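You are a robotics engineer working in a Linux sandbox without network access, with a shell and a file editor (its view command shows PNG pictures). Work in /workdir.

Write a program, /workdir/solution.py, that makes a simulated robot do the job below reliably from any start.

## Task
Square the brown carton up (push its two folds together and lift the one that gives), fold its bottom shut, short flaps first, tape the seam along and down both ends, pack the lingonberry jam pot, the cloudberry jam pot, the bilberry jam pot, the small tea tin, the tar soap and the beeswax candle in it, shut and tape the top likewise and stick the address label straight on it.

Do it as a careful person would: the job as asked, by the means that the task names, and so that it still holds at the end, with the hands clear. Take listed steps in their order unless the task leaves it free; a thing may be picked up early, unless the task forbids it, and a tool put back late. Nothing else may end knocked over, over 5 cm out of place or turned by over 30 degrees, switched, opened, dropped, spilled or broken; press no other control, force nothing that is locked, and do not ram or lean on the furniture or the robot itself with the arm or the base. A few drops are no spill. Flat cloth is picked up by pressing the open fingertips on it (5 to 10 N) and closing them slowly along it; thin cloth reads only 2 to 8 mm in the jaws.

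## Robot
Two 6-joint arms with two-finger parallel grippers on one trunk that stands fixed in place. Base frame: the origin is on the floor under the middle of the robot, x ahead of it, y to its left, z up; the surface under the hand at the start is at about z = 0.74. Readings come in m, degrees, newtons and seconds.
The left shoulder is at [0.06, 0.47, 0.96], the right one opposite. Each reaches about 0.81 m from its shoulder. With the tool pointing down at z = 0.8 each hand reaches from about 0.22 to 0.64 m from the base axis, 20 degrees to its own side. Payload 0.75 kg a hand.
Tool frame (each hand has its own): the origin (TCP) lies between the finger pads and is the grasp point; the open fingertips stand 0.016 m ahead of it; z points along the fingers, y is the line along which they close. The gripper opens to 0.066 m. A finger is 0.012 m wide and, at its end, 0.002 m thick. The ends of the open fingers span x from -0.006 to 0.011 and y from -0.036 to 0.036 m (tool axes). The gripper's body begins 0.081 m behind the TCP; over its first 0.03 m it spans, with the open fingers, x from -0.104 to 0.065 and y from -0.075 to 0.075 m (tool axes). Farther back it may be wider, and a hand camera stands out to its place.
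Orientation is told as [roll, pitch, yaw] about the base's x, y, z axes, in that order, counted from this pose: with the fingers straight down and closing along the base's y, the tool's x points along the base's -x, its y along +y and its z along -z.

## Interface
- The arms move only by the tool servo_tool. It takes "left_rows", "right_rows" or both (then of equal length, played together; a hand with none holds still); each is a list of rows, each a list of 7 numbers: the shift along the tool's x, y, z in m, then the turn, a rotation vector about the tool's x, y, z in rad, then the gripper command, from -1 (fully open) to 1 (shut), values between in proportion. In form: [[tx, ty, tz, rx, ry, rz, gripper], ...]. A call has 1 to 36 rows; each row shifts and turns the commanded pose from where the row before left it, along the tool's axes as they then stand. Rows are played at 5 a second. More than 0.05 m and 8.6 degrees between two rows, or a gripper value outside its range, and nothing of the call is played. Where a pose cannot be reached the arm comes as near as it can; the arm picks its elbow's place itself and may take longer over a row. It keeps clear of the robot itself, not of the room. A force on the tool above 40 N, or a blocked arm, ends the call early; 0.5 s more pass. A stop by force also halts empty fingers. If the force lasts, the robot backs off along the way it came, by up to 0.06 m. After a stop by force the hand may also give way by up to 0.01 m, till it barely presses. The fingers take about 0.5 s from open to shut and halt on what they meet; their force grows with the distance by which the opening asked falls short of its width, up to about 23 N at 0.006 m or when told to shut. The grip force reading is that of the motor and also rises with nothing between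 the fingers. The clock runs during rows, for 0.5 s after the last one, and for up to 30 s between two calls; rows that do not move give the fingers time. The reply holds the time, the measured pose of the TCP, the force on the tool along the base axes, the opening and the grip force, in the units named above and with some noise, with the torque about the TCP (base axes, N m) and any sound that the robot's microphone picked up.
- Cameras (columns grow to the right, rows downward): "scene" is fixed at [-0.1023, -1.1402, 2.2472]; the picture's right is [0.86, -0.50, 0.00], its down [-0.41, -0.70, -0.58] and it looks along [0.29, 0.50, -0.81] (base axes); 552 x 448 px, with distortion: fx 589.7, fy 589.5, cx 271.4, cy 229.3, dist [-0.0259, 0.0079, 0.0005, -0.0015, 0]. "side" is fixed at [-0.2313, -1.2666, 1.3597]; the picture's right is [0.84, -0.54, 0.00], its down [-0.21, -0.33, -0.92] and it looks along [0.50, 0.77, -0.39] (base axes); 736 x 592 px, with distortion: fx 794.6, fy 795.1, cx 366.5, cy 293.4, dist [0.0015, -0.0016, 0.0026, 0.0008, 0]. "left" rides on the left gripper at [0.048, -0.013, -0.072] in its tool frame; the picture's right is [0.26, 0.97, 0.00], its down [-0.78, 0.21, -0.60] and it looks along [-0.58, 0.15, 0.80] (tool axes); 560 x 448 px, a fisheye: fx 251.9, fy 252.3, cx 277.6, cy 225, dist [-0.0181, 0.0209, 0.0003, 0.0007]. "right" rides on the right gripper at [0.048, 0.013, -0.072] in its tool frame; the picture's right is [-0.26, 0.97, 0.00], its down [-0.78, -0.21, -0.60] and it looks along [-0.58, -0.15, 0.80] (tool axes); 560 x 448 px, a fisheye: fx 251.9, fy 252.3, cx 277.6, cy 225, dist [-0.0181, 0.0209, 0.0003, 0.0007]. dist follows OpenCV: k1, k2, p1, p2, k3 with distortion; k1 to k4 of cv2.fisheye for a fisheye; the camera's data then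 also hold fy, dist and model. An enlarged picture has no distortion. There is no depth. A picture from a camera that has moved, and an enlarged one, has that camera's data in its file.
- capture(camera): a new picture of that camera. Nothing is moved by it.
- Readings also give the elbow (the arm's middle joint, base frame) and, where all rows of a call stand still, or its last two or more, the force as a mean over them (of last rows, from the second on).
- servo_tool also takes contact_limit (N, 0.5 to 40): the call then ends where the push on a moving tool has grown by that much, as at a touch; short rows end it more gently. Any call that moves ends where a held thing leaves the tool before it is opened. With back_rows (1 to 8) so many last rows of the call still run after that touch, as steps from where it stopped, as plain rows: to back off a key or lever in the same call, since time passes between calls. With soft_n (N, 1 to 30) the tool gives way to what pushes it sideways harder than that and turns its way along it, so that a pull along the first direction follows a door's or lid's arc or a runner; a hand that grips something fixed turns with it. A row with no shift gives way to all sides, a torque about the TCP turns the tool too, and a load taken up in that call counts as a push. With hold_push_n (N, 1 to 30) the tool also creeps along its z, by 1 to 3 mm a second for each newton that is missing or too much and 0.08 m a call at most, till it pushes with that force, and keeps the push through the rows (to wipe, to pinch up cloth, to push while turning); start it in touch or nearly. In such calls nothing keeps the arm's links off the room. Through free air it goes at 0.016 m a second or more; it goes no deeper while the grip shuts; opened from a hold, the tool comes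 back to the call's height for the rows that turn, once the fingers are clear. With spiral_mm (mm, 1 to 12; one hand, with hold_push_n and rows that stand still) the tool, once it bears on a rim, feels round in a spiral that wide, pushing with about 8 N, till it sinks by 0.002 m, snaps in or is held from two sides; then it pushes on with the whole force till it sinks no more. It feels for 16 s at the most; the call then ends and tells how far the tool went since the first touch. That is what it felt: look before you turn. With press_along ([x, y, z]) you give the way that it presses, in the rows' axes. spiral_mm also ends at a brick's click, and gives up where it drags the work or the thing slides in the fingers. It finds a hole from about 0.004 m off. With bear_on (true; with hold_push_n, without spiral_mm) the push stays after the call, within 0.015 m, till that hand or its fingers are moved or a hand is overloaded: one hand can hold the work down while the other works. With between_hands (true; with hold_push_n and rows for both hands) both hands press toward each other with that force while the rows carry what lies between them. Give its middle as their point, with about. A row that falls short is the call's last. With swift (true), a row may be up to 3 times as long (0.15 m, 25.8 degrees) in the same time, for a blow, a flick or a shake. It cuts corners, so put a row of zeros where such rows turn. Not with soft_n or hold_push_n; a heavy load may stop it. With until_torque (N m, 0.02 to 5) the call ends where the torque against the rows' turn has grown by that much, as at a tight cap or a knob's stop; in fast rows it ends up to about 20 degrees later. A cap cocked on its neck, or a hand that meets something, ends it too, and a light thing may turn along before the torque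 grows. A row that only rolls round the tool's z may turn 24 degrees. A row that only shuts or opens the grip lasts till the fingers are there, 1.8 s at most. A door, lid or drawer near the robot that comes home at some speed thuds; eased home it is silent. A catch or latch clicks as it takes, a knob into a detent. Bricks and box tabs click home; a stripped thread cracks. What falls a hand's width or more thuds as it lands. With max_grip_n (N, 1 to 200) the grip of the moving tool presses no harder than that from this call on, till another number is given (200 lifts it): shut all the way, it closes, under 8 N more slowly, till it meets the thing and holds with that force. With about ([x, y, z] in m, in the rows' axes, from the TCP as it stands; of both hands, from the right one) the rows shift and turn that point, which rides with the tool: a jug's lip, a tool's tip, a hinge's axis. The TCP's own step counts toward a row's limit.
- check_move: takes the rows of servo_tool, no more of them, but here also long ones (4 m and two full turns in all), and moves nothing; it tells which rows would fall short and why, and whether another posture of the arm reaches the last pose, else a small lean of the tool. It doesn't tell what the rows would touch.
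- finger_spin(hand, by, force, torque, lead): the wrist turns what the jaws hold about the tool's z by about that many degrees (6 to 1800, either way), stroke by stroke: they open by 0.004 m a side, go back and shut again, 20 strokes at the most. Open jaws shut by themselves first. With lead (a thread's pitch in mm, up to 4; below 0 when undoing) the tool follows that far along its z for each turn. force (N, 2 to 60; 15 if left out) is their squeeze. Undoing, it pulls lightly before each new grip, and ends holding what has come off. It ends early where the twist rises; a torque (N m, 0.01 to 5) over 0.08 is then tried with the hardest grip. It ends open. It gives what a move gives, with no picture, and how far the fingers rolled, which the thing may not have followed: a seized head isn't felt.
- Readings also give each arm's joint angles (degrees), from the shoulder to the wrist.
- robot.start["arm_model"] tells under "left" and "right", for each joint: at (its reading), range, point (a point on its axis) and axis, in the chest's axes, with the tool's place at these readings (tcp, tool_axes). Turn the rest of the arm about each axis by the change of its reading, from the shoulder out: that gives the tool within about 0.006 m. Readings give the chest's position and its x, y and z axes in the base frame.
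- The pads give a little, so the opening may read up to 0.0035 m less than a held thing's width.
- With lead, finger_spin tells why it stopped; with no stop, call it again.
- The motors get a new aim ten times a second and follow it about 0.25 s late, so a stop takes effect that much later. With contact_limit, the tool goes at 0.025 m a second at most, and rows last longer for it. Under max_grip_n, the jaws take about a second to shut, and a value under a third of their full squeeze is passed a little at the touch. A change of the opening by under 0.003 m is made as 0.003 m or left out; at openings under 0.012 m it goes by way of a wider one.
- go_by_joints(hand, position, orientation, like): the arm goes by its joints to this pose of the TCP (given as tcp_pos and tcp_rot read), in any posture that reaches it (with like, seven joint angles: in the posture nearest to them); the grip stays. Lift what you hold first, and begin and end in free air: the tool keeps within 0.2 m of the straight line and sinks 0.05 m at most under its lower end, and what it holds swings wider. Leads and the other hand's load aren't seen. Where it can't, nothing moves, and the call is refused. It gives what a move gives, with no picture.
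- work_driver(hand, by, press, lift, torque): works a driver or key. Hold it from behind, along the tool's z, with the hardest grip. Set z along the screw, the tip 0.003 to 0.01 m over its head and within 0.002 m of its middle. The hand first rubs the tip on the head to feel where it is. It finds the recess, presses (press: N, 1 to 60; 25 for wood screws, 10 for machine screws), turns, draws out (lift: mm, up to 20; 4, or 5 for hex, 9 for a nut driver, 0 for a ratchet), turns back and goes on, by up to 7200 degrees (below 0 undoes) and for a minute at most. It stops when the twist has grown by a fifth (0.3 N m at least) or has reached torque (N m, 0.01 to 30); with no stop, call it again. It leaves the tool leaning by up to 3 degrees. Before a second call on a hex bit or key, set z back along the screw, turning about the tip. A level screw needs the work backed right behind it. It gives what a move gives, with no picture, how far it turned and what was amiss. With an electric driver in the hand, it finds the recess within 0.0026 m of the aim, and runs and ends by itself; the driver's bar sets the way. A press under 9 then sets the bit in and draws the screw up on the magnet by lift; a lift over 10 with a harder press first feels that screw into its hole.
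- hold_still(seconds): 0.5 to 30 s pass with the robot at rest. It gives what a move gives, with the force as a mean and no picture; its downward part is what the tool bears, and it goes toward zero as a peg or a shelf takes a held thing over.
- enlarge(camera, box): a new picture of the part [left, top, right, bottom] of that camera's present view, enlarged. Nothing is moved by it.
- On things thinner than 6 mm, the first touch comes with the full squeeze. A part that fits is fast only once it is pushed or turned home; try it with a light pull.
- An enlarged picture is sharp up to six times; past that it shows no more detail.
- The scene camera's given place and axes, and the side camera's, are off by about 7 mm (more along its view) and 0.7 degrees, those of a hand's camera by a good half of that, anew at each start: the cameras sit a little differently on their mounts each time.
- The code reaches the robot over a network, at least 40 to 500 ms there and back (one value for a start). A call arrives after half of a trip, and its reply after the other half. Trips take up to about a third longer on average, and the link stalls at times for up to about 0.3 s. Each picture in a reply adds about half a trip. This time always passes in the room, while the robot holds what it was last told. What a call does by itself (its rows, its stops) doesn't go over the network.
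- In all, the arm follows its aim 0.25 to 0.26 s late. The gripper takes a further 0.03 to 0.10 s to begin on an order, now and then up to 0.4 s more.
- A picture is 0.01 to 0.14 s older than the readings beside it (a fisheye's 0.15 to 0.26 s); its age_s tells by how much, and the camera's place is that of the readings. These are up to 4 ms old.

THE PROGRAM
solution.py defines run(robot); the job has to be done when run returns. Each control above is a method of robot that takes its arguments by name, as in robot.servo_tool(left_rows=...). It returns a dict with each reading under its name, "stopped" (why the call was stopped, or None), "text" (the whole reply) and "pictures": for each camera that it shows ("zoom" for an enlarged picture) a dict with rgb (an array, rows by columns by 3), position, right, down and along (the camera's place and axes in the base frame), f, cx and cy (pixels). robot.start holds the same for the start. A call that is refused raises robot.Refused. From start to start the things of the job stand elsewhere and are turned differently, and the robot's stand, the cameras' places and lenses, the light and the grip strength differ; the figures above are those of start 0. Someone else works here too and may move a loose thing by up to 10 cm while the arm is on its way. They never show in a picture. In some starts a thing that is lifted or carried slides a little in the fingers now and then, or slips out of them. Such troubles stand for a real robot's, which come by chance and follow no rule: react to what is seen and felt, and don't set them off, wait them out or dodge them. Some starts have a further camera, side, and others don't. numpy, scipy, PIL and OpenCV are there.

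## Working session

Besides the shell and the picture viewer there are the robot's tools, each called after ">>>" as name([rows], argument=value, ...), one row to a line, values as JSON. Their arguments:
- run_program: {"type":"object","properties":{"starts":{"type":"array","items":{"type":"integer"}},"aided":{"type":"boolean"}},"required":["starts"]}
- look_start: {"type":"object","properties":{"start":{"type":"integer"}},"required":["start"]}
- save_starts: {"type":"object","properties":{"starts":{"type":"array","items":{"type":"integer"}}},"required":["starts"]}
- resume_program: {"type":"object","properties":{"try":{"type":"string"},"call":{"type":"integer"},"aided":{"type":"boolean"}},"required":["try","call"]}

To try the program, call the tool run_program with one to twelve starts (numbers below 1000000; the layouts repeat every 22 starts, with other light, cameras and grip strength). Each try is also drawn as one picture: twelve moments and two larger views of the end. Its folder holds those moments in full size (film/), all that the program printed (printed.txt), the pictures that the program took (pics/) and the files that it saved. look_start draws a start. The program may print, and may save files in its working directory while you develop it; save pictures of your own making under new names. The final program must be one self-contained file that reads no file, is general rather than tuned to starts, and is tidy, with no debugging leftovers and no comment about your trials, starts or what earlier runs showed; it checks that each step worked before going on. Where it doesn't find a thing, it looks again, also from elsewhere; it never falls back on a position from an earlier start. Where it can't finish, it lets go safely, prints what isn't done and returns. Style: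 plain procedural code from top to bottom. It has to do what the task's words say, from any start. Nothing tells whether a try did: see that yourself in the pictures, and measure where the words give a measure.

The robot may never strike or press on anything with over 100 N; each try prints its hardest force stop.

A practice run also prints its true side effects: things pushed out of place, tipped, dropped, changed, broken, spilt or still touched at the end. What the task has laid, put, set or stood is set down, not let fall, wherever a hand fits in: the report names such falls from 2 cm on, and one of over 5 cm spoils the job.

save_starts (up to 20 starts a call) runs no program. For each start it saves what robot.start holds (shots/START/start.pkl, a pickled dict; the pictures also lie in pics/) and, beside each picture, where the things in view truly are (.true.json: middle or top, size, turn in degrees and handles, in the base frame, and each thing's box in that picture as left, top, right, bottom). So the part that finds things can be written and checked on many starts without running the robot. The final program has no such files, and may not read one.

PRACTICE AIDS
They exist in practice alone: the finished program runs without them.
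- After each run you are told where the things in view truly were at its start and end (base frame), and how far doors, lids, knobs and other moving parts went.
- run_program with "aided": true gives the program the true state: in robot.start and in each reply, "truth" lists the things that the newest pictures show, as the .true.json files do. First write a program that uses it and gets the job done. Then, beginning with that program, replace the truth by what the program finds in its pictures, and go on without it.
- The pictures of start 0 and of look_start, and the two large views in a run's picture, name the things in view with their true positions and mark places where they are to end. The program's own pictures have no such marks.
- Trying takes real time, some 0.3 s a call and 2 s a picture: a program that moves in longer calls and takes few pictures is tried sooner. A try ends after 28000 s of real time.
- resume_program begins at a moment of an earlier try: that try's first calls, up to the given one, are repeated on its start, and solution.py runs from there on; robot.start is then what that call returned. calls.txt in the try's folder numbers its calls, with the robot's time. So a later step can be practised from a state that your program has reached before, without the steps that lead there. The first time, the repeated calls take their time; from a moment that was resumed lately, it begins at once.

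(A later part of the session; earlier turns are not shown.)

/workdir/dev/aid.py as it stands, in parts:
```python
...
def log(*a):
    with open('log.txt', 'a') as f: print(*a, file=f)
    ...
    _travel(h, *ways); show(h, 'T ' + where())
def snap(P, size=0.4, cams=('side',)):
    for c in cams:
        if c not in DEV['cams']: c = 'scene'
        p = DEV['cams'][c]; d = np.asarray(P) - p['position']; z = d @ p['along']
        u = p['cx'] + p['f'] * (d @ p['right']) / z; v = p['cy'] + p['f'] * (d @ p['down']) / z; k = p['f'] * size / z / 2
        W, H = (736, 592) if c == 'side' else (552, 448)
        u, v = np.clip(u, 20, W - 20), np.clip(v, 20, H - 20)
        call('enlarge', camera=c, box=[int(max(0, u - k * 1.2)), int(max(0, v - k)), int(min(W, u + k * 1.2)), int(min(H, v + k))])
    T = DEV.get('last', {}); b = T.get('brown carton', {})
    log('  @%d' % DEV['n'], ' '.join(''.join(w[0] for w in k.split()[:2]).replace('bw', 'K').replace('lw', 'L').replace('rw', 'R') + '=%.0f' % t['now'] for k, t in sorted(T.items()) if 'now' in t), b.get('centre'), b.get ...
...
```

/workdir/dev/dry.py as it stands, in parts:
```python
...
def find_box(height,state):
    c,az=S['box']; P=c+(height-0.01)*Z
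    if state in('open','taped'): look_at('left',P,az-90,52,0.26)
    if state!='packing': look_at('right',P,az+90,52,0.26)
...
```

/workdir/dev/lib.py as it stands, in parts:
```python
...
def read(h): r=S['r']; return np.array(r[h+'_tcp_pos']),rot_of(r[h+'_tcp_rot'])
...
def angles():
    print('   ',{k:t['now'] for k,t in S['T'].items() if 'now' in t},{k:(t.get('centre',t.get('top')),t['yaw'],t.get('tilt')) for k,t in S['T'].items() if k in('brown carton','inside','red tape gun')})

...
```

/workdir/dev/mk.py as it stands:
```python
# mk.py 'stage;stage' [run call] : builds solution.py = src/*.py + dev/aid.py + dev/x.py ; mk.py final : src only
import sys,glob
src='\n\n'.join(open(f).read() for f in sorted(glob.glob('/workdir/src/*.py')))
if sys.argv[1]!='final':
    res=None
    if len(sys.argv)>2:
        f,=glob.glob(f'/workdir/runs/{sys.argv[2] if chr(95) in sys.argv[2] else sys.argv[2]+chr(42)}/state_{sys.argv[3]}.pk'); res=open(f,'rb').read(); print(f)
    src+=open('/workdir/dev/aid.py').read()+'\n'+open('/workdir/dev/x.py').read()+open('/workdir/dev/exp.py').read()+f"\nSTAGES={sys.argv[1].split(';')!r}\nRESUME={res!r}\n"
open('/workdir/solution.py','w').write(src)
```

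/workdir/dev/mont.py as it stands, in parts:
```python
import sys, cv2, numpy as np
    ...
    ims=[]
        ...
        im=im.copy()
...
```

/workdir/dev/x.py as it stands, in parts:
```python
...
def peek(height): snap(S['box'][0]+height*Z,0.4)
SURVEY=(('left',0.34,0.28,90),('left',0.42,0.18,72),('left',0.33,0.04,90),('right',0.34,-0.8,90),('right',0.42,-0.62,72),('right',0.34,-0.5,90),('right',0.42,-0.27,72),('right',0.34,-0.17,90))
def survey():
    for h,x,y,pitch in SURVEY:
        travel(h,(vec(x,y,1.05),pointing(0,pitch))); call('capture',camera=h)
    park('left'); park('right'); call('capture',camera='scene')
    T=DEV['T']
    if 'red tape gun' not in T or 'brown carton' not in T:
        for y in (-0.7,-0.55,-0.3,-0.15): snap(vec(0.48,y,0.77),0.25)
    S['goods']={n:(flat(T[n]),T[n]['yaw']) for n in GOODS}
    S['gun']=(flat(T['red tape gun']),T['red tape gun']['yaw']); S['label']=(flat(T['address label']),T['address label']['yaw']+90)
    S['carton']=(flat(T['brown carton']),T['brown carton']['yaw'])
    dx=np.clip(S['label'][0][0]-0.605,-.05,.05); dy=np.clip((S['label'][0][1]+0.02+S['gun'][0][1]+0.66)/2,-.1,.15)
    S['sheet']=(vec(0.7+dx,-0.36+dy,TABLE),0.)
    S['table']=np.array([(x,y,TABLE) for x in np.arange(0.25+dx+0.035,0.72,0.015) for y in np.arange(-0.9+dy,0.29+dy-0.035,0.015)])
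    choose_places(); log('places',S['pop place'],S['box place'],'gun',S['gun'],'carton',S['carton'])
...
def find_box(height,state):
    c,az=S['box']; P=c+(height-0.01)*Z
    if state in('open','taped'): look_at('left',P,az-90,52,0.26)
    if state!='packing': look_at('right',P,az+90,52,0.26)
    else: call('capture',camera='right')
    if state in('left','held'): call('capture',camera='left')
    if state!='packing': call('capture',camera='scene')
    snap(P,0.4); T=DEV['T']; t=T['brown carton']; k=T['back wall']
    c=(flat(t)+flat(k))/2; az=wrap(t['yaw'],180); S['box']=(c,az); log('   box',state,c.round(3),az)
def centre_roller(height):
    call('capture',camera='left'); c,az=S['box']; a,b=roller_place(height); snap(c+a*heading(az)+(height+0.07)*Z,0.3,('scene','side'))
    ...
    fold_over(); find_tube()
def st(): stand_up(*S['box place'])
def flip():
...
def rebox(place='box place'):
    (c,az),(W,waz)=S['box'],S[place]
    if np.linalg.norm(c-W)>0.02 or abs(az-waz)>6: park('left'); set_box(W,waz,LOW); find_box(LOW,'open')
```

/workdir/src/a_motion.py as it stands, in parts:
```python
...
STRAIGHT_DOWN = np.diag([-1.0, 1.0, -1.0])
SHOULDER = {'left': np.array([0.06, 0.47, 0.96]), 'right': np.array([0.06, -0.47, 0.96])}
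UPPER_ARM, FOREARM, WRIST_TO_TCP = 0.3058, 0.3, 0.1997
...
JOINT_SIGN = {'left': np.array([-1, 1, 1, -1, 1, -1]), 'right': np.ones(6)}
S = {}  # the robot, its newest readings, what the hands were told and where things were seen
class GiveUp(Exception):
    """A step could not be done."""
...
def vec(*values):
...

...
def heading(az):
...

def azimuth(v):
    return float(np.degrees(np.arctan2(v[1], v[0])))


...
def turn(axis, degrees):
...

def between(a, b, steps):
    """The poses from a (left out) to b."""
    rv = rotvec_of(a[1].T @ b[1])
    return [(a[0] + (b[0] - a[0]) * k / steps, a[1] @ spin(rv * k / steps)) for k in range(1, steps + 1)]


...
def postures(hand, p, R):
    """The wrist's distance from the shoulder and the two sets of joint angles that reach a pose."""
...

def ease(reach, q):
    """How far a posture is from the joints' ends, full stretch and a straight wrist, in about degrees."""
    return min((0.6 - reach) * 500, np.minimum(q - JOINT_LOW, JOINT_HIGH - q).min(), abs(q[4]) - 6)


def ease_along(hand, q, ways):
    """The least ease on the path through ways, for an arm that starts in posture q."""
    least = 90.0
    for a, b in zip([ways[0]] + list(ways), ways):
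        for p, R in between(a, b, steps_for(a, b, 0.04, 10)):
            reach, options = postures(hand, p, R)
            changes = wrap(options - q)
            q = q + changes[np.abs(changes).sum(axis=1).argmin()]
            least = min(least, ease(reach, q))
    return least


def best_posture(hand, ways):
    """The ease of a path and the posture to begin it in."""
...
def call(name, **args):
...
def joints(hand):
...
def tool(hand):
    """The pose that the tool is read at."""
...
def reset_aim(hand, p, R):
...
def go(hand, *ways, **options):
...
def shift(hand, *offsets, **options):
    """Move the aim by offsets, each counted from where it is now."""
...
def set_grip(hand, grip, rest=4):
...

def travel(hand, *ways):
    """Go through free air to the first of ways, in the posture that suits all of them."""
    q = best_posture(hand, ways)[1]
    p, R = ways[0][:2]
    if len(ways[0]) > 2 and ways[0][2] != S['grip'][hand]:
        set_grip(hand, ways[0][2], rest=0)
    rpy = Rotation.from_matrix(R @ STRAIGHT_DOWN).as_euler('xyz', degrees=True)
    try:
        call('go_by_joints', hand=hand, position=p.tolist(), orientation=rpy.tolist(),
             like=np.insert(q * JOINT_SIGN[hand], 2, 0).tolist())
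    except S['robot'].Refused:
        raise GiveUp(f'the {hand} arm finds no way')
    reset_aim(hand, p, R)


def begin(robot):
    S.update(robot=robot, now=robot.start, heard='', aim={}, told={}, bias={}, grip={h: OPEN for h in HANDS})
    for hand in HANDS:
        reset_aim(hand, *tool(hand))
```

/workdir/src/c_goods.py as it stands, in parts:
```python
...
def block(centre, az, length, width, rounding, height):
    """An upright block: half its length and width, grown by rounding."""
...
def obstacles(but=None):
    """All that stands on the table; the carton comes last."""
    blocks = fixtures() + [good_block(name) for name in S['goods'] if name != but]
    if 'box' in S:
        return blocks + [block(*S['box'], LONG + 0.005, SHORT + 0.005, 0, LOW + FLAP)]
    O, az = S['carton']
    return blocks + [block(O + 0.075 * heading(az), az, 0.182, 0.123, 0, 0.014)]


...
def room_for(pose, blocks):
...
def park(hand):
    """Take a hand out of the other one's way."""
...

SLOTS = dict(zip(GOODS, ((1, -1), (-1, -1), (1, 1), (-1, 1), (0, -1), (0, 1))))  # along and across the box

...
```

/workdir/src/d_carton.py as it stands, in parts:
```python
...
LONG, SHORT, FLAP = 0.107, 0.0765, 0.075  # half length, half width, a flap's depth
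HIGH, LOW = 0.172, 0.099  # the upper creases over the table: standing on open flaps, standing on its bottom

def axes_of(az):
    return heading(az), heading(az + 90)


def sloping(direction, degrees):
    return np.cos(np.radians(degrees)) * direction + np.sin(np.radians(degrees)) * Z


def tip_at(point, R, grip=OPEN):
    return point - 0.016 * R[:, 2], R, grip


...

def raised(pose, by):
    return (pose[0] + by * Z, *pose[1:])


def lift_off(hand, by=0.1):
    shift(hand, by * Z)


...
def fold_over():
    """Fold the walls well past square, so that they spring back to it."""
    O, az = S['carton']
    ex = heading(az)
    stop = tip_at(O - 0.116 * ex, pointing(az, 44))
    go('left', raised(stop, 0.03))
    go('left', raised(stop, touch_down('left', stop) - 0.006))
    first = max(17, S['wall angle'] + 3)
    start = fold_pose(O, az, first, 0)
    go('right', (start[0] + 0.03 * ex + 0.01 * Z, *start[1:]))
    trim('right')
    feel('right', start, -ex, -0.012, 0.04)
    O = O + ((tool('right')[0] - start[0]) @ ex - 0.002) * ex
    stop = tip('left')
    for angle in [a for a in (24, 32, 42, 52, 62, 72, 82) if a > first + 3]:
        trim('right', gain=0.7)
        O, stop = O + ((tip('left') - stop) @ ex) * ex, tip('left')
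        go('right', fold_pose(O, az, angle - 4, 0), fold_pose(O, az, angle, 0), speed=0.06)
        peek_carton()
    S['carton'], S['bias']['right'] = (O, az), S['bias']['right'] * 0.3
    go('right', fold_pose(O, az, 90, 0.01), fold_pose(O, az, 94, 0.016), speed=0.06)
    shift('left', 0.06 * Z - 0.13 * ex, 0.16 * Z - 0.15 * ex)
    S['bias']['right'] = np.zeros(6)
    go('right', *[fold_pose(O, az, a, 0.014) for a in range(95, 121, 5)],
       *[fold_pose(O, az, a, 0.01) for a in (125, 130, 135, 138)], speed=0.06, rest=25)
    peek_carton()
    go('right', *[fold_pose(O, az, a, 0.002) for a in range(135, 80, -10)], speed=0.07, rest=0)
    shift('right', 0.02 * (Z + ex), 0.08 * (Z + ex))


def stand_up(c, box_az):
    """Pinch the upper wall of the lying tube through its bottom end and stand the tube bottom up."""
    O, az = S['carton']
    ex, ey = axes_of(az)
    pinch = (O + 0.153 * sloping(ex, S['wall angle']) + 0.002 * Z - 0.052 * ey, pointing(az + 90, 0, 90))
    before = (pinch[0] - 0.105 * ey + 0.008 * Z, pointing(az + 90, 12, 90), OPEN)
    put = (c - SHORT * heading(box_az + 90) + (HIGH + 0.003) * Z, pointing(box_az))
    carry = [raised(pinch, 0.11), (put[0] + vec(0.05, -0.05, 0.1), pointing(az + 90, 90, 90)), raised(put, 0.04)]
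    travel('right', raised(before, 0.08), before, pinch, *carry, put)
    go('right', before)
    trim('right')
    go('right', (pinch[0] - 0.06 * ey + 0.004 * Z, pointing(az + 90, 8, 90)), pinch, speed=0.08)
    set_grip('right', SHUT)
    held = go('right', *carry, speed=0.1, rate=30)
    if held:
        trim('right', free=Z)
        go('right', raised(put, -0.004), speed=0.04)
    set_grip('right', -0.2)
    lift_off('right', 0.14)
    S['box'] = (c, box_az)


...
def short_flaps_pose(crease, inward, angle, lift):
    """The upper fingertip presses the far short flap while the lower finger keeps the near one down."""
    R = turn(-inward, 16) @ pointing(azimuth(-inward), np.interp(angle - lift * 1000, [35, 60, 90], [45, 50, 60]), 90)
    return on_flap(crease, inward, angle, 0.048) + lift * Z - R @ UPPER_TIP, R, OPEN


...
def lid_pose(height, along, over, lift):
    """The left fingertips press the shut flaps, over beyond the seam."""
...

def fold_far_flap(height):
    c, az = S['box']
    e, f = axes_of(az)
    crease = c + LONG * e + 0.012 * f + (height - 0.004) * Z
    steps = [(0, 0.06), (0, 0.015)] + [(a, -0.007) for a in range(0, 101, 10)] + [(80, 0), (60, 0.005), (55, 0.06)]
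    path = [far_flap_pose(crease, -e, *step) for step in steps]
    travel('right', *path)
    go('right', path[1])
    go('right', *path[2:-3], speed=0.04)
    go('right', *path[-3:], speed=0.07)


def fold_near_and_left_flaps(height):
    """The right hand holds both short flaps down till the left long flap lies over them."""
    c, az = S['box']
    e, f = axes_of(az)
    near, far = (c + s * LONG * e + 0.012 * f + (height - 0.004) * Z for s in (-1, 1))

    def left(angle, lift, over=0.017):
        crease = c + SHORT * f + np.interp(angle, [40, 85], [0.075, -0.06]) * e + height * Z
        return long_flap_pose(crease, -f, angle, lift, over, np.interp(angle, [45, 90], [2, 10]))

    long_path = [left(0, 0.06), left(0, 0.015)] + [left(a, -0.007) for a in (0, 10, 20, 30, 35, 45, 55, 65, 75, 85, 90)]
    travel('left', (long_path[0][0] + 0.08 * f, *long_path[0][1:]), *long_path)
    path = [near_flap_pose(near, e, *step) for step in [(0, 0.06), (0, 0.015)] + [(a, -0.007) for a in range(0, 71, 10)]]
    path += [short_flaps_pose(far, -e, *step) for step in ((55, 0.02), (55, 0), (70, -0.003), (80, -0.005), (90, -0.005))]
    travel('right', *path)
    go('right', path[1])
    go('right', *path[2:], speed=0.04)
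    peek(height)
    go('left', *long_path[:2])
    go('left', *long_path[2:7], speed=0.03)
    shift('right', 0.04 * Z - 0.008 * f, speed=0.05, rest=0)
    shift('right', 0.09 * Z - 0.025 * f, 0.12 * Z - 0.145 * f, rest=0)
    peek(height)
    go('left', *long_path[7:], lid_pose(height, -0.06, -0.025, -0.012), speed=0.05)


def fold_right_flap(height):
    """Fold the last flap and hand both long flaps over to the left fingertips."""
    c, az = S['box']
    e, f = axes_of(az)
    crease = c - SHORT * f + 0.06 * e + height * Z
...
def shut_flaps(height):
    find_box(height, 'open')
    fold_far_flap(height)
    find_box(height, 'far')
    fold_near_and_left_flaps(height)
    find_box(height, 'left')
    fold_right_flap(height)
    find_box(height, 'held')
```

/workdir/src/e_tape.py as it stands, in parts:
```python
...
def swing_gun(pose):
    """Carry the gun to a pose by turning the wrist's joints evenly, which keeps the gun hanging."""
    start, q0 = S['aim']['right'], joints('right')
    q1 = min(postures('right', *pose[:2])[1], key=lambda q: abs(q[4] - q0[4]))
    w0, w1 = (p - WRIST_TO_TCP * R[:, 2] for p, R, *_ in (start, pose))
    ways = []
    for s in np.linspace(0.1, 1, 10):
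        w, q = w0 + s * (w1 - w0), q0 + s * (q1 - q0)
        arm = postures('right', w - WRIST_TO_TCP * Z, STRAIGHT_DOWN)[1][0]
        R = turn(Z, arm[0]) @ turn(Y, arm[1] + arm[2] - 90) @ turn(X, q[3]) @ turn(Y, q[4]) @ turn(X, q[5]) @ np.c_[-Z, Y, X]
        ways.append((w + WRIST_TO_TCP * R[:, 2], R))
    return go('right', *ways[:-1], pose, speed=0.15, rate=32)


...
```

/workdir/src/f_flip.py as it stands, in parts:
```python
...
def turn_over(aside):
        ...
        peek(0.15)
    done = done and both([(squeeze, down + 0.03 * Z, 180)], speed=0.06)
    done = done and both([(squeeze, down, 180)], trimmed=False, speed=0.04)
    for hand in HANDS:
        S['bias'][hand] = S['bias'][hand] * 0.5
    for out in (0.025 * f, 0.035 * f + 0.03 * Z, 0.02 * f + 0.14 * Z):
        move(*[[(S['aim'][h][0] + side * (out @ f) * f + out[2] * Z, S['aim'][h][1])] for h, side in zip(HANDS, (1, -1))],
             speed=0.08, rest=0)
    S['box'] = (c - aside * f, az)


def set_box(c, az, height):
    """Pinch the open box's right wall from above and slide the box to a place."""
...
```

```bash
cd /workdir && cat dev/e_hold.py dev/flaps.py | head -120
```

```text
def run(robot):
    begin(robot)
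    O,ex,ey=carton()
    K=O+0.155*Z+0.008*ex
    R=frame(ey,-Z)
    p=K-0.052*ey
    c=vec(0.385,-0.08,TABLE); e=turn(Z,-10)@X; f=np.cross(Z,e)
    q=c-0.077*f+0.175*Z; Rd=frame(-Z,f)
    p0=S['right'][0]
    w=[(p0+0.06*Z,)]+swing_ways('right',p-0.12*ey+0.07*Z,R,start=(p0+0.06*Z,S['right'][1]))+[(p-0.11*ey,R)]
    move(right=w,v=0.12,quiet=True); fix('right',p-0.11*ey)
    d=S['right'][0]-(p-0.11*ey)
    go('right',p+d,v=0.08,quiet=True)
    go('right',g=1.,hold=5,quiet=True)
    move(right=[(p+0.1*Z,),(q+0.09*Z-0.06*Y,frame(-Z,-ey)),(q+0.04*Z,Rd)],v=0.08,w=30,quiet=True)
    go('right',q-0.004*Z,v=0.04,quiet=True)
    go('right',g=-0.2,hold=4,quiet=True); go('right',q+0.125*Z); P=c+0.17*Z; ang(P)
    c,e,f=boxpose(c,e,f); print(c,e); o=0.012*f
    Hn=c-0.107*e+0.168*Z; Hf=c+0.107*e+0.168*Z; Hl=c+0.0765*f+0.172*Z; Hr=c-0.0765*f+0.172*Z
    def far(ws,**k): move(right=[far_pose(Hf+o,-e,*w) for w in ws],**k)
    go('right',S['right'][0]+0.03*Z,g=-1.,quiet=True)
    def lp(a,l): return long_pose(Hl+np.interp(a,[45,90],[0.075,0.03])*e,-f,a,l,yaw=np.interp(a,[45,90],[2,12]))
    p,R,g=lp(0,0.06)
    go('left',S['left'][0]+0.18*Z,None,1.,quiet=True)
    swing('left',p+0.08*f,R,quiet=True)
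    swing('right',*far_pose(Hf+o,-e,0,0.06),quiet=True)
    far([(0,0.015)],quiet=True)
    far([(a,-0.007) for a in (0,10,20,30,40,50,60,70,80,90,100)],v=0.04,quiet=True); ang(P)
    far([(80,0),(60,0.005),(55,0.06)],v=0.06,quiet=True)
    w=lambda a,l:near_pose(Hn+o,e,a,l)
    move(right=[w(0,0.05),w(0,0.015)],quiet=True)
    move(right=[w(a,-0.007) for a in (0,10,20,30,40,50,60,70)],v=0.04); ang(P)
    def hold(ws,**k): move(right=[hold_pose(Hf+o,-e,*w) for w in ws],**k)
    hold([(55,0.02),(55,0)],v=0.04); ang(P)
    hold([(70,-0.003),(80,-0.005),(90,-0.005)],v=0.04); ang(P,0.35)
    T=S['T']
    if 'DRY' not in globals() and min(t['now'] for k,t in T.items() if k in('left bottom flap','right bottom flap'))<85: return
    def left(ws,**k): move(left=[lp(*w) for w in ws],**k)
    left([(0,0.06),(0,0.015)],quiet=True)
    left([(a,-0.007) for a in (0,10,20,30,35)],v=0.03); ang(P,0.35,cams=('side','scene'))
    go('right',S['right'][0]+0.04*Z-0.008*f,v=0.05); ang(P,0.35)
    go('right',S['right'][0]+0.09*Z-0.025*f,v=0.1,quiet=True)
    go('right',S['right'][0]+0.03*Z-0.12*f,None,1.,v=0.15,quiet=True)
    left([(a,-0.007) for a in (40,50,60)],v=0.03); ang(P,0.35)
def azim(v): return float(np.degrees(np.arctan2(v[1],v[0])))
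def aim(az,pitch,roll):
    """roll 0: fisheye down, +90: fisheye to the right of the pointing direction, 180: fisheye up"""
    return down(az,90-pitch,az)@turn(Z,-roll)
def flap_point(H,n,a,r):
    t=np.radians(a); return H+r*(np.cos(t)*Z+np.sin(t)*n)+0.002*np.sin(t)*(np.sin(t)*Z-np.cos(t)*n)
LOWER=vec(0.002,0.036,0.016); UPPER=vec(0.002,-0.035,0.016); UNDER=vec(-0.004,0,0.016)
def edge_pose(H,n,a,lift=0.,over=0.022,yaw=0,side=1,pitch=None,lean=0):
    """the outer face of the lower finger lies on the flap's free edge"""
    pitch=np.interp(a,[50,70,90],[12,26,38]) if pitch is None else pitch
    s=np.radians(21-pitch); d=turn(Z,yaw)@n; R=turn(n,lean)@aim(azim(d),pitch,90*side)
    tip=flap_point(H,n,a,0.075)+over*(np.cos(s)*d+np.sin(s)*Z)+lift*Z
    return tip-R@(LOWER*vec(1,side,1)),R,-1.
def far_pose(H,n,a,lift=0.):
    pitch=np.interp(a,[60,105],[36,64]); s=np.radians(13); R=aim(azim(-n),pitch,90)
    tip=flap_point(H,n,a,np.interp(a,[25,55],[0.075,0.058]))-np.interp(a,[15,50],[0.018,0.])*(np.cos(s)*n+np.sin(s)*Z)+lift*Z
    return tip-R@LOWER,R,-1.
def hold_pose(H,n,a,lift=0.):
    """H,n: far flap; the upper fingertip is on it"""
    R=turn(-n,16)@aim(azim(-n),np.interp(a-lift*1000,[35,60,90],[45,50,60]),90)
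    return flap_point(H,n,a,0.048)+lift*Z-R@UPPER,R,-1.
def jump(h,p,R,flip=False):
    q=ikf(h,p,R)[1]
    if flip: q[3:]=q[3]-180*np.sign(q[3]),-q[4],q[5]-180*np.sign(q[5])
    like=np.insert(q*(vec(-1,1,1,-1,1,-1) if h=='left' else 1),2,0)
    S[h][:2]=p,R
    r=call('go_by_joints',hand=h,position=[float(x) for x in p],orientation=[float(x) for x in rpy_of(R)],like=[float(x) for x in like]); show(h)
def boxpose(*dry):
    if dry and 'DRY' in globals(): return dry
    T=S['T']; t=T['brown carton']; e=turn(Z,t['yaw'])@X; e=e*np.sign(e[0]); f=np.cross(Z,e)
    c=(vec(*t['centre'])+vec(*T['back wall']['centre']))/2 if 'back wall' in T else vec(*t['centre'])+0.0765*f
    return vec(c[0],c[1],TABLE),e,f
def long_pose(H,n,a,lift=0.,yaw=0,over=None):
    d=turn(Z,yaw)@n; pitch=np.interp(a,[55,90],[10,26]); s=np.radians(20-pitch); R=aim(azim(d),pitch,180)
    over=np.interp(a,[40,60],[0.015,0.02]) if over is None else over
    tip=flap_point(H,n,a,0.075)+over/(d@n)*(np.cos(s)*d+np.sin(s)*Z)+lift*Z
    return tip-R@UNDER,R,1.
def both_pose(M,f,h,yaw=0,over=0.035):
    """left finger laid over both long flaps; M on the seam"""
    d=turn(Z,yaw)@-f; R=aim(azim(d),np.interp(h,[0,0.04],[25,21]),180); return M+over*d/(d@-f)+h*Z-R@UNDER,R,1.

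def near_pose(H,n,a,lift=0.): return edge_pose(H,n,a,lift,over=np.interp(a,[0,40],[0.035,0.048]),pitch=np.interp(a,[45,60,75],[12,30,44]),lean=np.interp(a,[30,70],[0,16]))
def tip_pose(H,n,a,lift=0.,yaw=0,r=0.05):
    R=aim(azim(n)+yaw,35,180); return flap_point(H,n,a,r)+lift*Z-R@UNDER,R,1.
def roller():
    p,R=read('right'); return p+R@GR.T@(ROLLER-GP)
class Tape:
    def __init__(s,c,e): s.c,s.e,s.f=c,e,np.cross(Z,e); s.B=np.c_[e,s.f,Z]; s.off=S.get('off',np.zeros(3))
    def to(s,a,b,l,free=(1,1,1),v=0.04,n=1,gain=0.8,y=0.):
        for k in range(n):
            go('right',*gunpose(s.c+s.B@(vec(a,y,b)+s.off),-s.e,l),v=v,w=20,quiet=True)
            at=s.B.T@(roller()-s.c); s.off=s.off-gain*(at-vec(a,y,b))*free; S['off']=s.off
        r=S['r']; print(f"[{S['n']}] want",a,b,l,'at',(at*1000).round(),'off',(s.off*1000).round(),'F',np.round(r['right_force']),'j',np.delete(np.round(r['right_joint angles']).astype(int),2))
        return at
    def at(s): return s.B.T@(roller()-s.c)
    def true(s):
        t=S['T'].get('red tape gun')
        if not t or 'DRY' in globals(): return 0.
        y=(vec(*t['centre'])-s.c)@s.f-0.1415*np.cos(np.radians(t['tilt']))
        print('   true lateral %.0f tilt %d'%(y*1000,t['tilt']),[round(v['now'],1) for k,v in S['T'].items() if k in('front bottom flap','back bottom flap')]); return y
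    def roll(s,d,pts,N=1,v=0.025,hold=1,y=0.):
        """pts: (da,db,lean) cumulative shifts of the commanded roller place"""
        R=S['right'][1]; c=roller(); S['right'][0]=c-R@GR.T@(ROLLER-GP)
        ways=[gunpose(c+s.B@vec(a,y,b),-s.e,l) for a,b,l in pts]
        d=s.B@unit([d[0],0,d[1]])
        r=move(right=ways,hold_push_n=N,press_along=[float(x) for x in R.T@d],quiet=True,v=v,w=15,hold=hold)
        p,R=S['right'][:2]; S['right'][0]=roller()-R@GR.T@(ROLLER-GP); S['off']=s.off=np.zeros(3); dump()
        print(f"[{S['n']}] roll at",(s.at()*1000).round(),'F',np.round(r['right_force']),'gap',r['right_finger_gap'],'j',np.delete(np.round(r['right_joint angles']).astype(int),2))
def press(h,d,N,ways,**k):
    r=move(**{h:ways},hold_push_n=N,press_along=[float(x) for x in S[h][1].T@d],quiet=True,**k)
    print('   press err',((read(h)[0]-S[h][0])*1000).round(),'F',np.round(r[h+'_force']))
    return r
```

```bash
cd /workdir && ls runs/075_start1/p2[1-4]*.png; python3 dev/mont.py v/a.png 3 0.8 runs/075_start1/p218*side.png runs/075_start1/p224*side.png runs/075_start1/p229*side.png runs/075_start1/p235*side.png runs/075_start11/p152*side.png runs/075_start11/p160*side.png; grep -n "left" runs/042*/printed.txt | head -20; cat dev/e_close.py
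```

```text
runs/075_start1/p210_shut_flaps_side.png
runs/075_start1/p216_shut_flaps_right.png
runs/075_start1/p217_shut_flaps_scene.png
runs/075_start1/p218_shut_flaps_side.png
runs/075_start1/p224_shut_flaps_side.png
runs/075_start1/p229_shut_flaps_side.png
runs/075_start1/p232_shut_flaps_right.png
runs/075_start1/p233_shut_flaps_left.png
runs/075_start1/p234_shut_flaps_scene.png
runs/075_start1/p235_shut_flaps_side.png
runs/075_start1/p240_shut_flaps_side.png
runs/075_start1/p246_shut_flaps_right.png
runs/075_start1/p247_shut_flaps_left.png
runs/075_start1/p248_shut_flaps_scene.png
runs/075_start1/p249_shut_flaps_side.png
def run(robot):
    begin(robot)
    c,e,f=boxpose(); P=c+0.17*Z; print(c,e)
    Hl=c+0.0765*f+0.172*Z; Hr=c-0.0765*f+0.172*Z
    def left(ws,**k): move(left=[tip_pose(Hl-0.06*e,-f,a,l,yaw=10) for a,l in ws],**k)
    left([(45,0.06),(45,0.012)],quiet=True)
    left([(a,-0.004) for a in (45,60,75,90)]+[(90,-0.012)],v=0.04); ang(P,0.35)
    def right(ws,**k): move(right=[long_pose(Hr+0.06*e,f,a,l,over=0.025) for a,l in ws],**k)
    swing('right',*long_pose(Hr+0.06*e,f,0,0.06,over=0.025),quiet=True)
    right([(0,0.015)],quiet=True)
    right([(a,-0.007) for a in (0,10,20,30,40,50,60,70,80,90)],v=0.04); ang(P,0.35)
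    def both(hs,**k): move(left=[both_pose(c+0.172*Z-0.065*e,f,h,10,over=0.02) for h in hs],**k)
    left([(90,0.04)],quiet=True); both([0.04,0.015],quiet=True); both([-0.015],v=0.04); ang(P,0.35)
    go('right',S['right'][0]+0.06*Z,quiet=True); go('right',S['right'][0]-0.15*f+0.03*Z,None,-1.,quiet=True); ang(P,0.35,cams=('side','scene'))
    q=vec(0.505,-0.51,0.769); G=turn(Z,-11); p=q+G@GP; R=G@GR0
    swing('right',p+0.12*Z,R); go('right',p+0.04*Z,quiet=True); d=p+0.04*Z-read('right')[0]; go('right',p+d,v=0.08)
    go('right',g=1.,hold=5)
    go('right',p+0.1*Z,v=0.05,quiet=True); go('right',p+0.22*Z,G@GR,quiet=True); snap(q+0.2*Z,0.5); gun()
```

View /workdir/v/a.png

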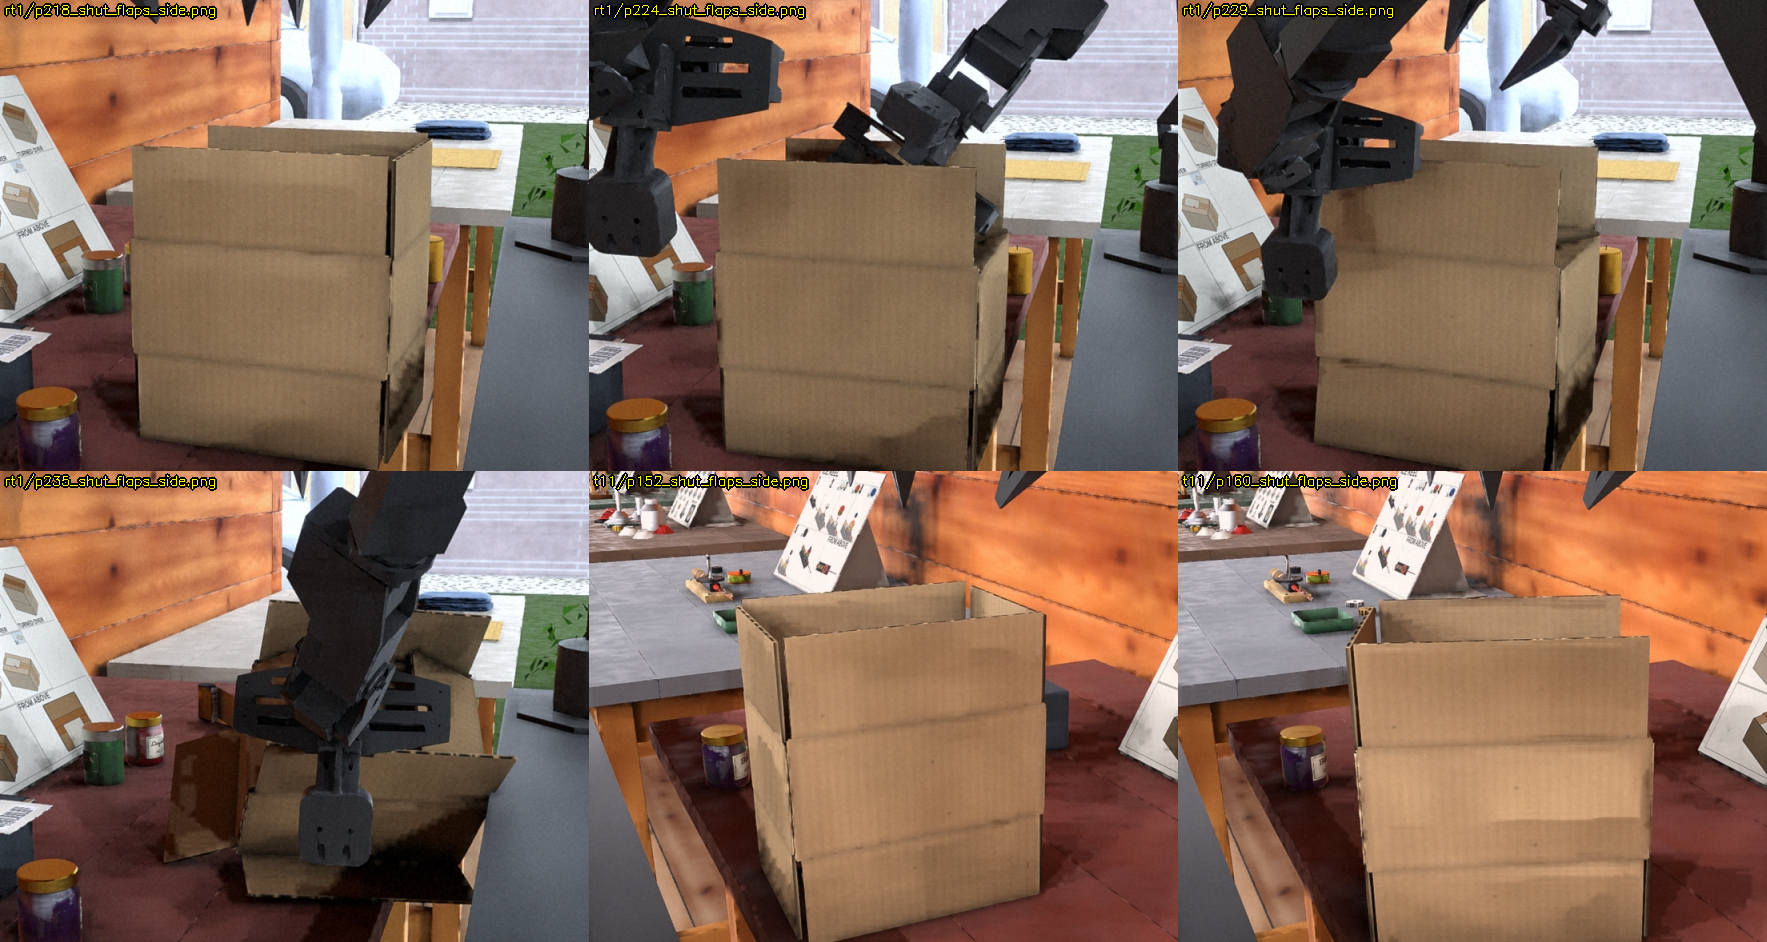

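```bash
cd /workdir && python3 - <<'E'
p='src/a_motion.py'; s=open(p).read()
old=s[s.index("def ease(reach, q):"):s.index("def ease_along")]
s=s.replace(old,'''def pose_of(hand, q):
    """The tool's pose at these joint angles."""
    lift = 78.8 - q[1]
    slope = q[2] - 11.2 - lift
    wrist = SHOULDER[hand] + UPPER_ARM * sloping(heading(q[0]), lift) + FOREARM * sloping(heading(q[0]), -slope)
    R = turn(Z, q[0]) @ turn(Y, slope) @ turn(X, q[3]) @ turn(Y, q[4]) @ turn(X, q[5]) @ np.c_[-Z, Y, X]
    return wrist + WRIST_TO_TCP * R[:, 2], R


'''+old)
s=s.replace('''def azimuth(v):''','''def axes_of(az):
    return heading(az), heading(az + 90)


def sloping(direction, degrees):
    return math.cos(math.radians(degrees)) * direction + math.sin(math.radians(degrees)) * Z


def azimuth(v):''')
s=s.replace('''def between(a, b, steps):''','''def raised(pose, by):
    return (pose[0] + by * Z, *pose[1:])


def between(a, b, steps):''')
old=s[s.index("def travel(hand, *ways):"):s.index("def begin(robot)")]
s=s.replace(old,'''def detour(hand, goal, q):
    """By how much to rise first and to come down last, so that a move by the joints clears what stands on the table."""
    blocks, now, rated = obstacles(), S['aim'][hand], []
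    wanted = min(0.05, room_for(now, blocks) - 0.008, room_for(goal, blocks) - 0.008)
    for up, down in ((0, 0), (0.06, 0), (0, 0.06), (0.06, 0.06), (0.12, 0), (0, 0.12), (0.12, 0.06), (0.06, 0.12), (0.12, 0.12), (0.2, 0.12), (0.12, 0.2)):
        ends = []
        for pose, like, by in ((now, joints(hand), up), (goal, q, down)):
            reach, options = postures(hand, *raised(pose, by)[:2])
            nearest = options[np.abs(options - like).sum(axis=1).argmin()]
            ends += [nearest] if by == 0 or ease(reach, nearest) > 0 else []
        if len(ends) == 2:
            room = min(room_for(pose_of(hand, ends[0] + s * (ends[1] - ends[0])), blocks) for s in np.linspace(0.05, 0.95, 15))
            rated.append((room, up, down))
            if room > wanted:
                break
    return max(rated)[1:]


def travel(hand, *ways):
    """Go through free air to the first of ways, in the posture that suits all of them."""
    q = best_posture(hand, ways)[1]
    up, down = detour(hand, ways[0][:2], q)
    if up:
        shift(hand, up * Z, rest=0)
    if len(ways[0]) > 2 and ways[0][2] != S['grip'][hand]:
        set_grip(hand, ways[0][2], rest=0)
    p, R = raised(ways[0], down)[:2]
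    rpy = Rotation.from_matrix(R @ STRAIGHT_DOWN).as_euler('xyz', degrees=True)
    try:
        call('go_by_joints', hand=hand, position=p.tolist(), orientation=rpy.tolist(),
             like=np.insert(q * JOINT_SIGN[hand], 2, 0).tolist())
    except S['robot'].Refused:
        raise GiveUp(f'the {hand} arm finds no way')
    reset_aim(hand, p, R)
    if down:
        go(hand, ways[0])


''')
open(p,'w').write(s)

p='src/d_carton.py'; s=open(p).read()
for name,nxt in (("def axes_of","def sloping"),("def sloping","def tip_at"),("def raised","def lift_off")):
    s=s.replace(s[s.index(name):s.index(nxt)],'')
s=s.replace("np.interp(angle - lift * 1000, [35, 60, 90], [45, 50, 60])","np.interp(angle - lift * 1000, [5, 35, 60, 90], [34, 42, 50, 60])")
s=s.replace("[(a, -0.007) for a in range(0, 71, 10)]]\n    path += [short_flaps_pose(far, -e, *step) for step in ((55, 0.02), (55, 0), (70, -0.003), (80, -0.005), (90, -0.005))]",
 "[(a, -0.007) for a in range(0, 51, 10)]]\n    path += [short_flaps_pose(far, -e, *step) for step in ((55, 0.055), (55, 0.025), (55, 0), (70, -0.003), (80, -0.005), (90, -0.005))]")
s=s.replace("[(80, 0), (60, 0.005), (55, 0.06)]","[(80, 0.005), (60, 0.015), (55, 0.12)]")
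s=s.replace("""    S['box'] = (c, box_az)
""","""    S['box'], S['crease'] = (c, box_az), HIGH
""")
s=s.replace("""    S['carton'], S['bias']['right'] = (O, az), S['bias']['right'] * 0.3""","""    S['carton'], S['wall angle'], S['bias']['right'] = (O, az), 90, S['bias']['right'] * 0.3""")
s=s.replace("""    go('left', *long_path[2:7], speed=0.03)
    shift('right', 0.04 * Z - 0.008 * f, speed=0.05, rest=0)
    shift('right', 0.09 * Z - 0.025 * f, 0.12 * Z - 0.145 * f, rest=0)
    peek(height)
    go('left', *long_path[7:], lid_pose(height, -0.06, -0.025, -0.012), speed=0.05)
""","""    go('left', *long_path[2:7], speed=0.03)
    jammed = tool('left')[0][2] - long_path[6][0][2] > 0.014
    if jammed:
        go('left', long_path[1], raised(long_path[0], 0.03), speed=0.08)
    shift('right', 0.05 * Z - 0.008 * f, speed=0.05, rest=0)
    shift('right', 0.1 * Z - 0.025 * f, 0.13 * Z - 0.145 * f, rest=0)
    peek(height)
    if jammed:
        raise GiveUp('jam')
    go('left', *long_path[7:], lid_pose(height, -0.06, -0.025, -0.012), speed=0.05)
""")
open(p,'w').write(s)

p='src/c_goods.py'; s=open(p).read()
s=s.replace("""        return blocks + [block(*S['box'], LONG + 0.005, SHORT + 0.005, 0, LOW + FLAP)]
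    O, az = S['carton']
    return blocks + [block(O + 0.075 * heading(az), az, 0.182, 0.123, 0, 0.014)]""","""        return blocks + [block(*S['box'], LONG + 0.005, SHORT + 0.005, 0, S['crease'] + FLAP)]
    (O, az), angle = S['carton'], math.radians(S['wall angle'])
    return blocks + [block(O + 0.075 * math.cos(angle) * heading(az), az, 0.107 + 0.075 * abs(math.cos(angle)), 0.123, 0, 0.009 + 0.15 * math.sin(angle))]""")
s=s.replace("((1, -1), (-1, -1), (1, 1), (-1, 1), (0, -1), (0, 1))","((1, -1), (-1, -1), (1, 1), (-1, 1), (0, 1), (0, -1))")
open(p,'w').write(s)

p='src/f_flip.py'; s=open(p).read()
s=s.replace("    S['box'] = (c - aside * f, az)\n","    S['box'], S['crease'] = (c - aside * f, az), LOW\n")
open(p,'w').write(s)

p='src/e_tape.py'; s=open(p).read()
old=s[s.index("    w0, w1 = (p - WRIST_TO_TCP"):s.index("    return go('right', *ways[:-1], pose")]
s=s.replace(old,'''    w0, w1 = (p - WRIST_TO_TCP * R[:, 2] for p, R, *_ in (start, pose))
    ways = []
    for s in np.linspace(0.1, 1, 10):
        w, q = w0 + s * (w1 - w0), q0 + s * (q1 - q0)
        R = pose_of('right', np.r_[postures('right', w - WRIST_TO_TCP * Z, STRAIGHT_DOWN)[1][0][:3], q[3:]])[1]
        ways.append((w + WRIST_TO_TCP * R[:, 2], R))
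''')
open(p,'w').write(s)

p='dev/x.py'; s=open(p).read()
s=s.replace("""def survey():
""","""def survey():
    S.update({'goods':{},'gun':(vec(5,5,0),0),'label':(vec(5,5,0),0),'sheet':(vec(5,5,0),0),'carton':(vec(5,5,0),0),'wall angle':2})
""")
s=s.replace("def st(): stand_up(*S['box place'])","def st(): stand_up(*S['box place']); find_box(HIGH,'open'); rebox()")
s=s.replace("park('left'); set_box(W,waz,LOW); find_box(LOW,'open')","park('left'); set_box(W,waz,S['crease']); find_box(S['crease'],'open')")
s=s.replace(">0.02 or abs(az-waz)>6",">0.015 or abs(az-waz)>5")
open(p,'w').write(s)
p='src/d_carton.py'; s=open(p).read()
s=s.replace("    find_box(height, 'open')\n    fold_far_flap","    fold_far_flap")
open(p,'w').write(s)
p='dev/aid.py'; s=open(p).read()
s=s.replace("def snap(P","""_detour = detour
def detour(*a):
    r = _detour(*a)
    if any(r): log('   detour', a[0], r)
    return r
def snap(P""")
open(p,'w').write(s)
E
python3 dev/mk.py "$(cat dev/ALL)" && cat dev/dry.py | head -60; V=1 timeout 500 python3 dev/dry.py 1 2>&1 | grep -A1 -E "detour|LOW|GAVE|Error" | cut -c1-110 | head -70
```

```text
# dry run of solution.py with an ideal robot (no physics): catches code errors and joint limits
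import sys,os,numpy as np,tempfile,pickle,time
sys.path.insert(0,'/workdir/dev'); import geo
src=open('/workdir/solution.py').read(); os.chdir(tempfile.mkdtemp())
for start in sys.argv[1:] or ['11']:
    G={}; exec(src,G); S=G['S']; out=[]
    class Robot:
        class Refused(Exception): pass
        def __init__(s):
            s.start=pickle.load(open(f'/workdir/shots/{start}/start.pkl','rb')); T=geo.truth(start)
            if 'brown carton' not in T:
                t=T['brown carton inside']; T['brown carton']=dict(name='brown carton',yaw=t['yaw'],centre=np.array(t['top'])+0.042*G['heading'](t['yaw']+90))
            T.setdefault('red tape gun',dict(name='red tape gun',centre=[0.48,T['address label']['centre'][1]-0.66,0.77],yaw=float(np.random.RandomState(int(start)).uniform(-25,25))))
            s.start['truth']=list(T.values()); s.poses=[]
        def reply(s): return dict(S['now'],text='t:',stopped=None,pictures={},truth=None)
        def put(s,r,h,p,R,q):
            r[h+'_tcp_pos']=p; r[h+'_tcp_rot']=G['Rotation'].from_matrix(R@G['STRAIGHT_DOWN']).as_euler('xyz',degrees=True); r[h+'_joint angles']=np.insert(q*G['JOINT_SIGN'][h],2,0)
        def servo_tool(s,left_rows=None,right_rows=None,**k):
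            r=s.reply()
            for h,rows in (('left',left_rows),('right',right_rows)):
                if rows:
                    p,R=G['tool'](h); q=G['joints'](h)
                    for w in rows:
                        assert np.linalg.norm(w[:3])<=0.0501 and np.degrees(np.linalg.norm(w[3:6]))<=8.61 and abs(w[6])<=1
                        p=p+R@w[:3]; R=R@G['spin'](w[3:6]); q=min((q+G['wrap'](o-q) for o in G['postures'](h,p,R)[1]),key=lambda o:np.abs(o-q).sum())
                    s.put(r,h,p,R,q); r['t']=r['t']+0.2*len(rows)/(2 if left_rows and right_rows else 1); r[h+'_finger_gap']=0.047 if w[6]>0 else 0.066
            r['t']+=0.8
            return r
        def go_by_joints(s,hand,position,orientation,like):
            r=s.reply(); r[hand+'_tcp_pos']=position; r[hand+'_tcp_rot']=orientation; r[hand+'_joint angles']=like; r['t']+=2.5; return r
        def __getattr__(s,n): return lambda **k: s.reply()
    exec('''
def snap(*a,**k): pass
def find_good(h,n): pass
def find_gun(): pass
def find_carton(): pass
def find_tube():
    O,az=S['carton']; look_at('right',O+0.08*Z,az+140,45,0.28); S['wall angle']=87
def find_box(height,state):
    c,az=S['box']; P=c+(height-0.01)*Z
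    if state in('open','taped'): look_at('left',P,az-90,52,0.26)
    if state!='packing': look_at('right',P,az+90,52,0.26)
def centre_roller(h): pass
_po=pop_open
def pop_open(h): _po(h); return True
_sg=shift_good
def shift_good(n,*a):
    b=S['goods'][n][0]; _sg(n,*a); log('MOVE',n[:5],b[:2].round(2),S['goods'][n][0][:2].round(2))
''',G)
    if os.path.exists('/workdir/dev/dryx.py'): exec(open('/workdir/dev/dryx.py').read(),G)
    G['log']=lambda *a: out.append(' '.join(map(str,a)))
    t0=time.time(); G['run'](Robot())
    keep=[l.strip() for l in out if os.environ.get('V') or any(w in l for w in('LOW','GAVE','Trace','MOVE','==== end'))]
    print(start,'cpu %.0f'%(time.time()-t0),('\n' if os.environ.get('V') else ' | ').join(keep))
GAVE WAY True 0.007
[104] t181 fold_over:716 l p [ 0.394 -0.038  0.781] e [0 0 0] [0 0 0] b [0 0 0] F [0 0 0] gap 66 j [-48  49  8
--
detour right (0, 0.06)
[145] t246 travel:258 r p [ 0.237 -0.136  0.983] e [0 0 0] [0 0 0] b [0 0 0] F [0 0 0] gap 66 j [ 93  13 123 -
--
detour right (0.06, 0)
[159] t275 travel:246 r p [ 0.364 -0.28   1.167] e [0 0 0] [0 0 0] b [0 0 0] F [0 0 0] gap 66 j [ 13  -9  87  
--
detour right (0.06, 0)
[164] t289 travel:246 r p [ 0.439 -0.108  1.161] e [0 0 0] [0 0 0] b [0 0 0] F [0 0 0] gap 66 j [ 59  14  68 -
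--
detour right (0.06, 0.06)
[169] t296 travel:246 r p [ 0.364 -0.28   1.167] e [0 0 0] [0 0 0] b [0 0 0] F [0 0 0] gap 66 j [ 13  -9  87  
--
detour right (0.06, 0)
[181] t329 travel:246 r p [ 0.364 -0.28   1.167] e [0 0 0] [0 0 0] b [0 0 0] F [0 0 0] gap 66 j [ 13  -9  87  
--
detour left (0.06, 0)
[248] t475 travel:246 l p [0.324 0.046 1.077] e [0 0 0] [0 0 0] b [0 0 0] F [0 0 0] gap 47 j [-46   0 109 -73 
--
detour left (0, 0.06)
[254] t482 travel:248 l p [0.376 0.04  1.107] e [0 0 0] [0 0 0] b [0 0 0] F [0 0 0] gap 47 j [-44  17  66 -29 
--
detour right (0, 0.06)
[258] t489 travel:258 r p [ 0.365 -0.265  0.957] e [0 0 0] [0 0 0] b [0 0 0] F [0 0 0] gap 66 j [   1   16  13
--
LOW EASE -0 left back_off:422
[318] t608 back_off:422 l p [ 0.36  -0.01   0.961] e [0 0 0] [0 0 0] b [0 0 0] F [0 0 0] gap 66 j [-58  52  26
--
detour right (0, 0.06)
[370] t718 travel:258 r p [ 0.59  -0.381  0.935] e [0 0 0] [0 0 0] b [0 0 0] F [0 0 0] gap 66 j [ 8 21 90  5 4
--
====  shut_flaps(LOW) 406 t789 20:53:05
detour right (0.06, 0)
[407] t790 travel:246 r p [ 0.364 -0.28   1.094] e [0 0 0] [0 0 0] b [0 0 0] F [0 0 0] gap 66 j [ 13 -10 102  
--
detour right (0.06, 0)
[412] t805 travel:246 r p [ 0.439 -0.108  1.088] e [0 0 0] [0 0 0] b [0 0 0] F [0 0 0] gap 66 j [ 59  14  82 -
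--
detour right (0, 0.06)
[418] t815 travel:258 r p [ 0.29  -0.103  1.014] e [0 0 0] [0 0 0] b [0 0 0] F [0 0 0] gap 66 j [ 85  15 112 -
--
detour right (0.06, 0)
[428] t844 travel:246 r p [ 0.364 -0.28   1.094] e [0 0 0] [0 0 0] b [0 0 0] F [0 0 0] gap 66 j [ 13 -10 102  
--
====  tape_seam(LOW) 438 t864 20:53:05
[439] t865 tape_seam:983 l p [ 0.306 -0.125  0.824] e [0 0 0] [0 0 0] b [0 0 0] F [0 0 0] gap 47 j [ -62   47 
```

```bash
cd /workdir && python3 - <<'E'
p='dev/x.py'; s=open(p).read()
s=s.replace("log('   box',state,c.round(3),az)","log('   box',state,c.round(3),az)\n    if abs(t['tilt']-90)>6: raise GiveUp('box tipped')")
open(p,'w').write(s)
E
python3 dev/mk.py "$(cat dev/ALL)"
```

```text
(no output)
```

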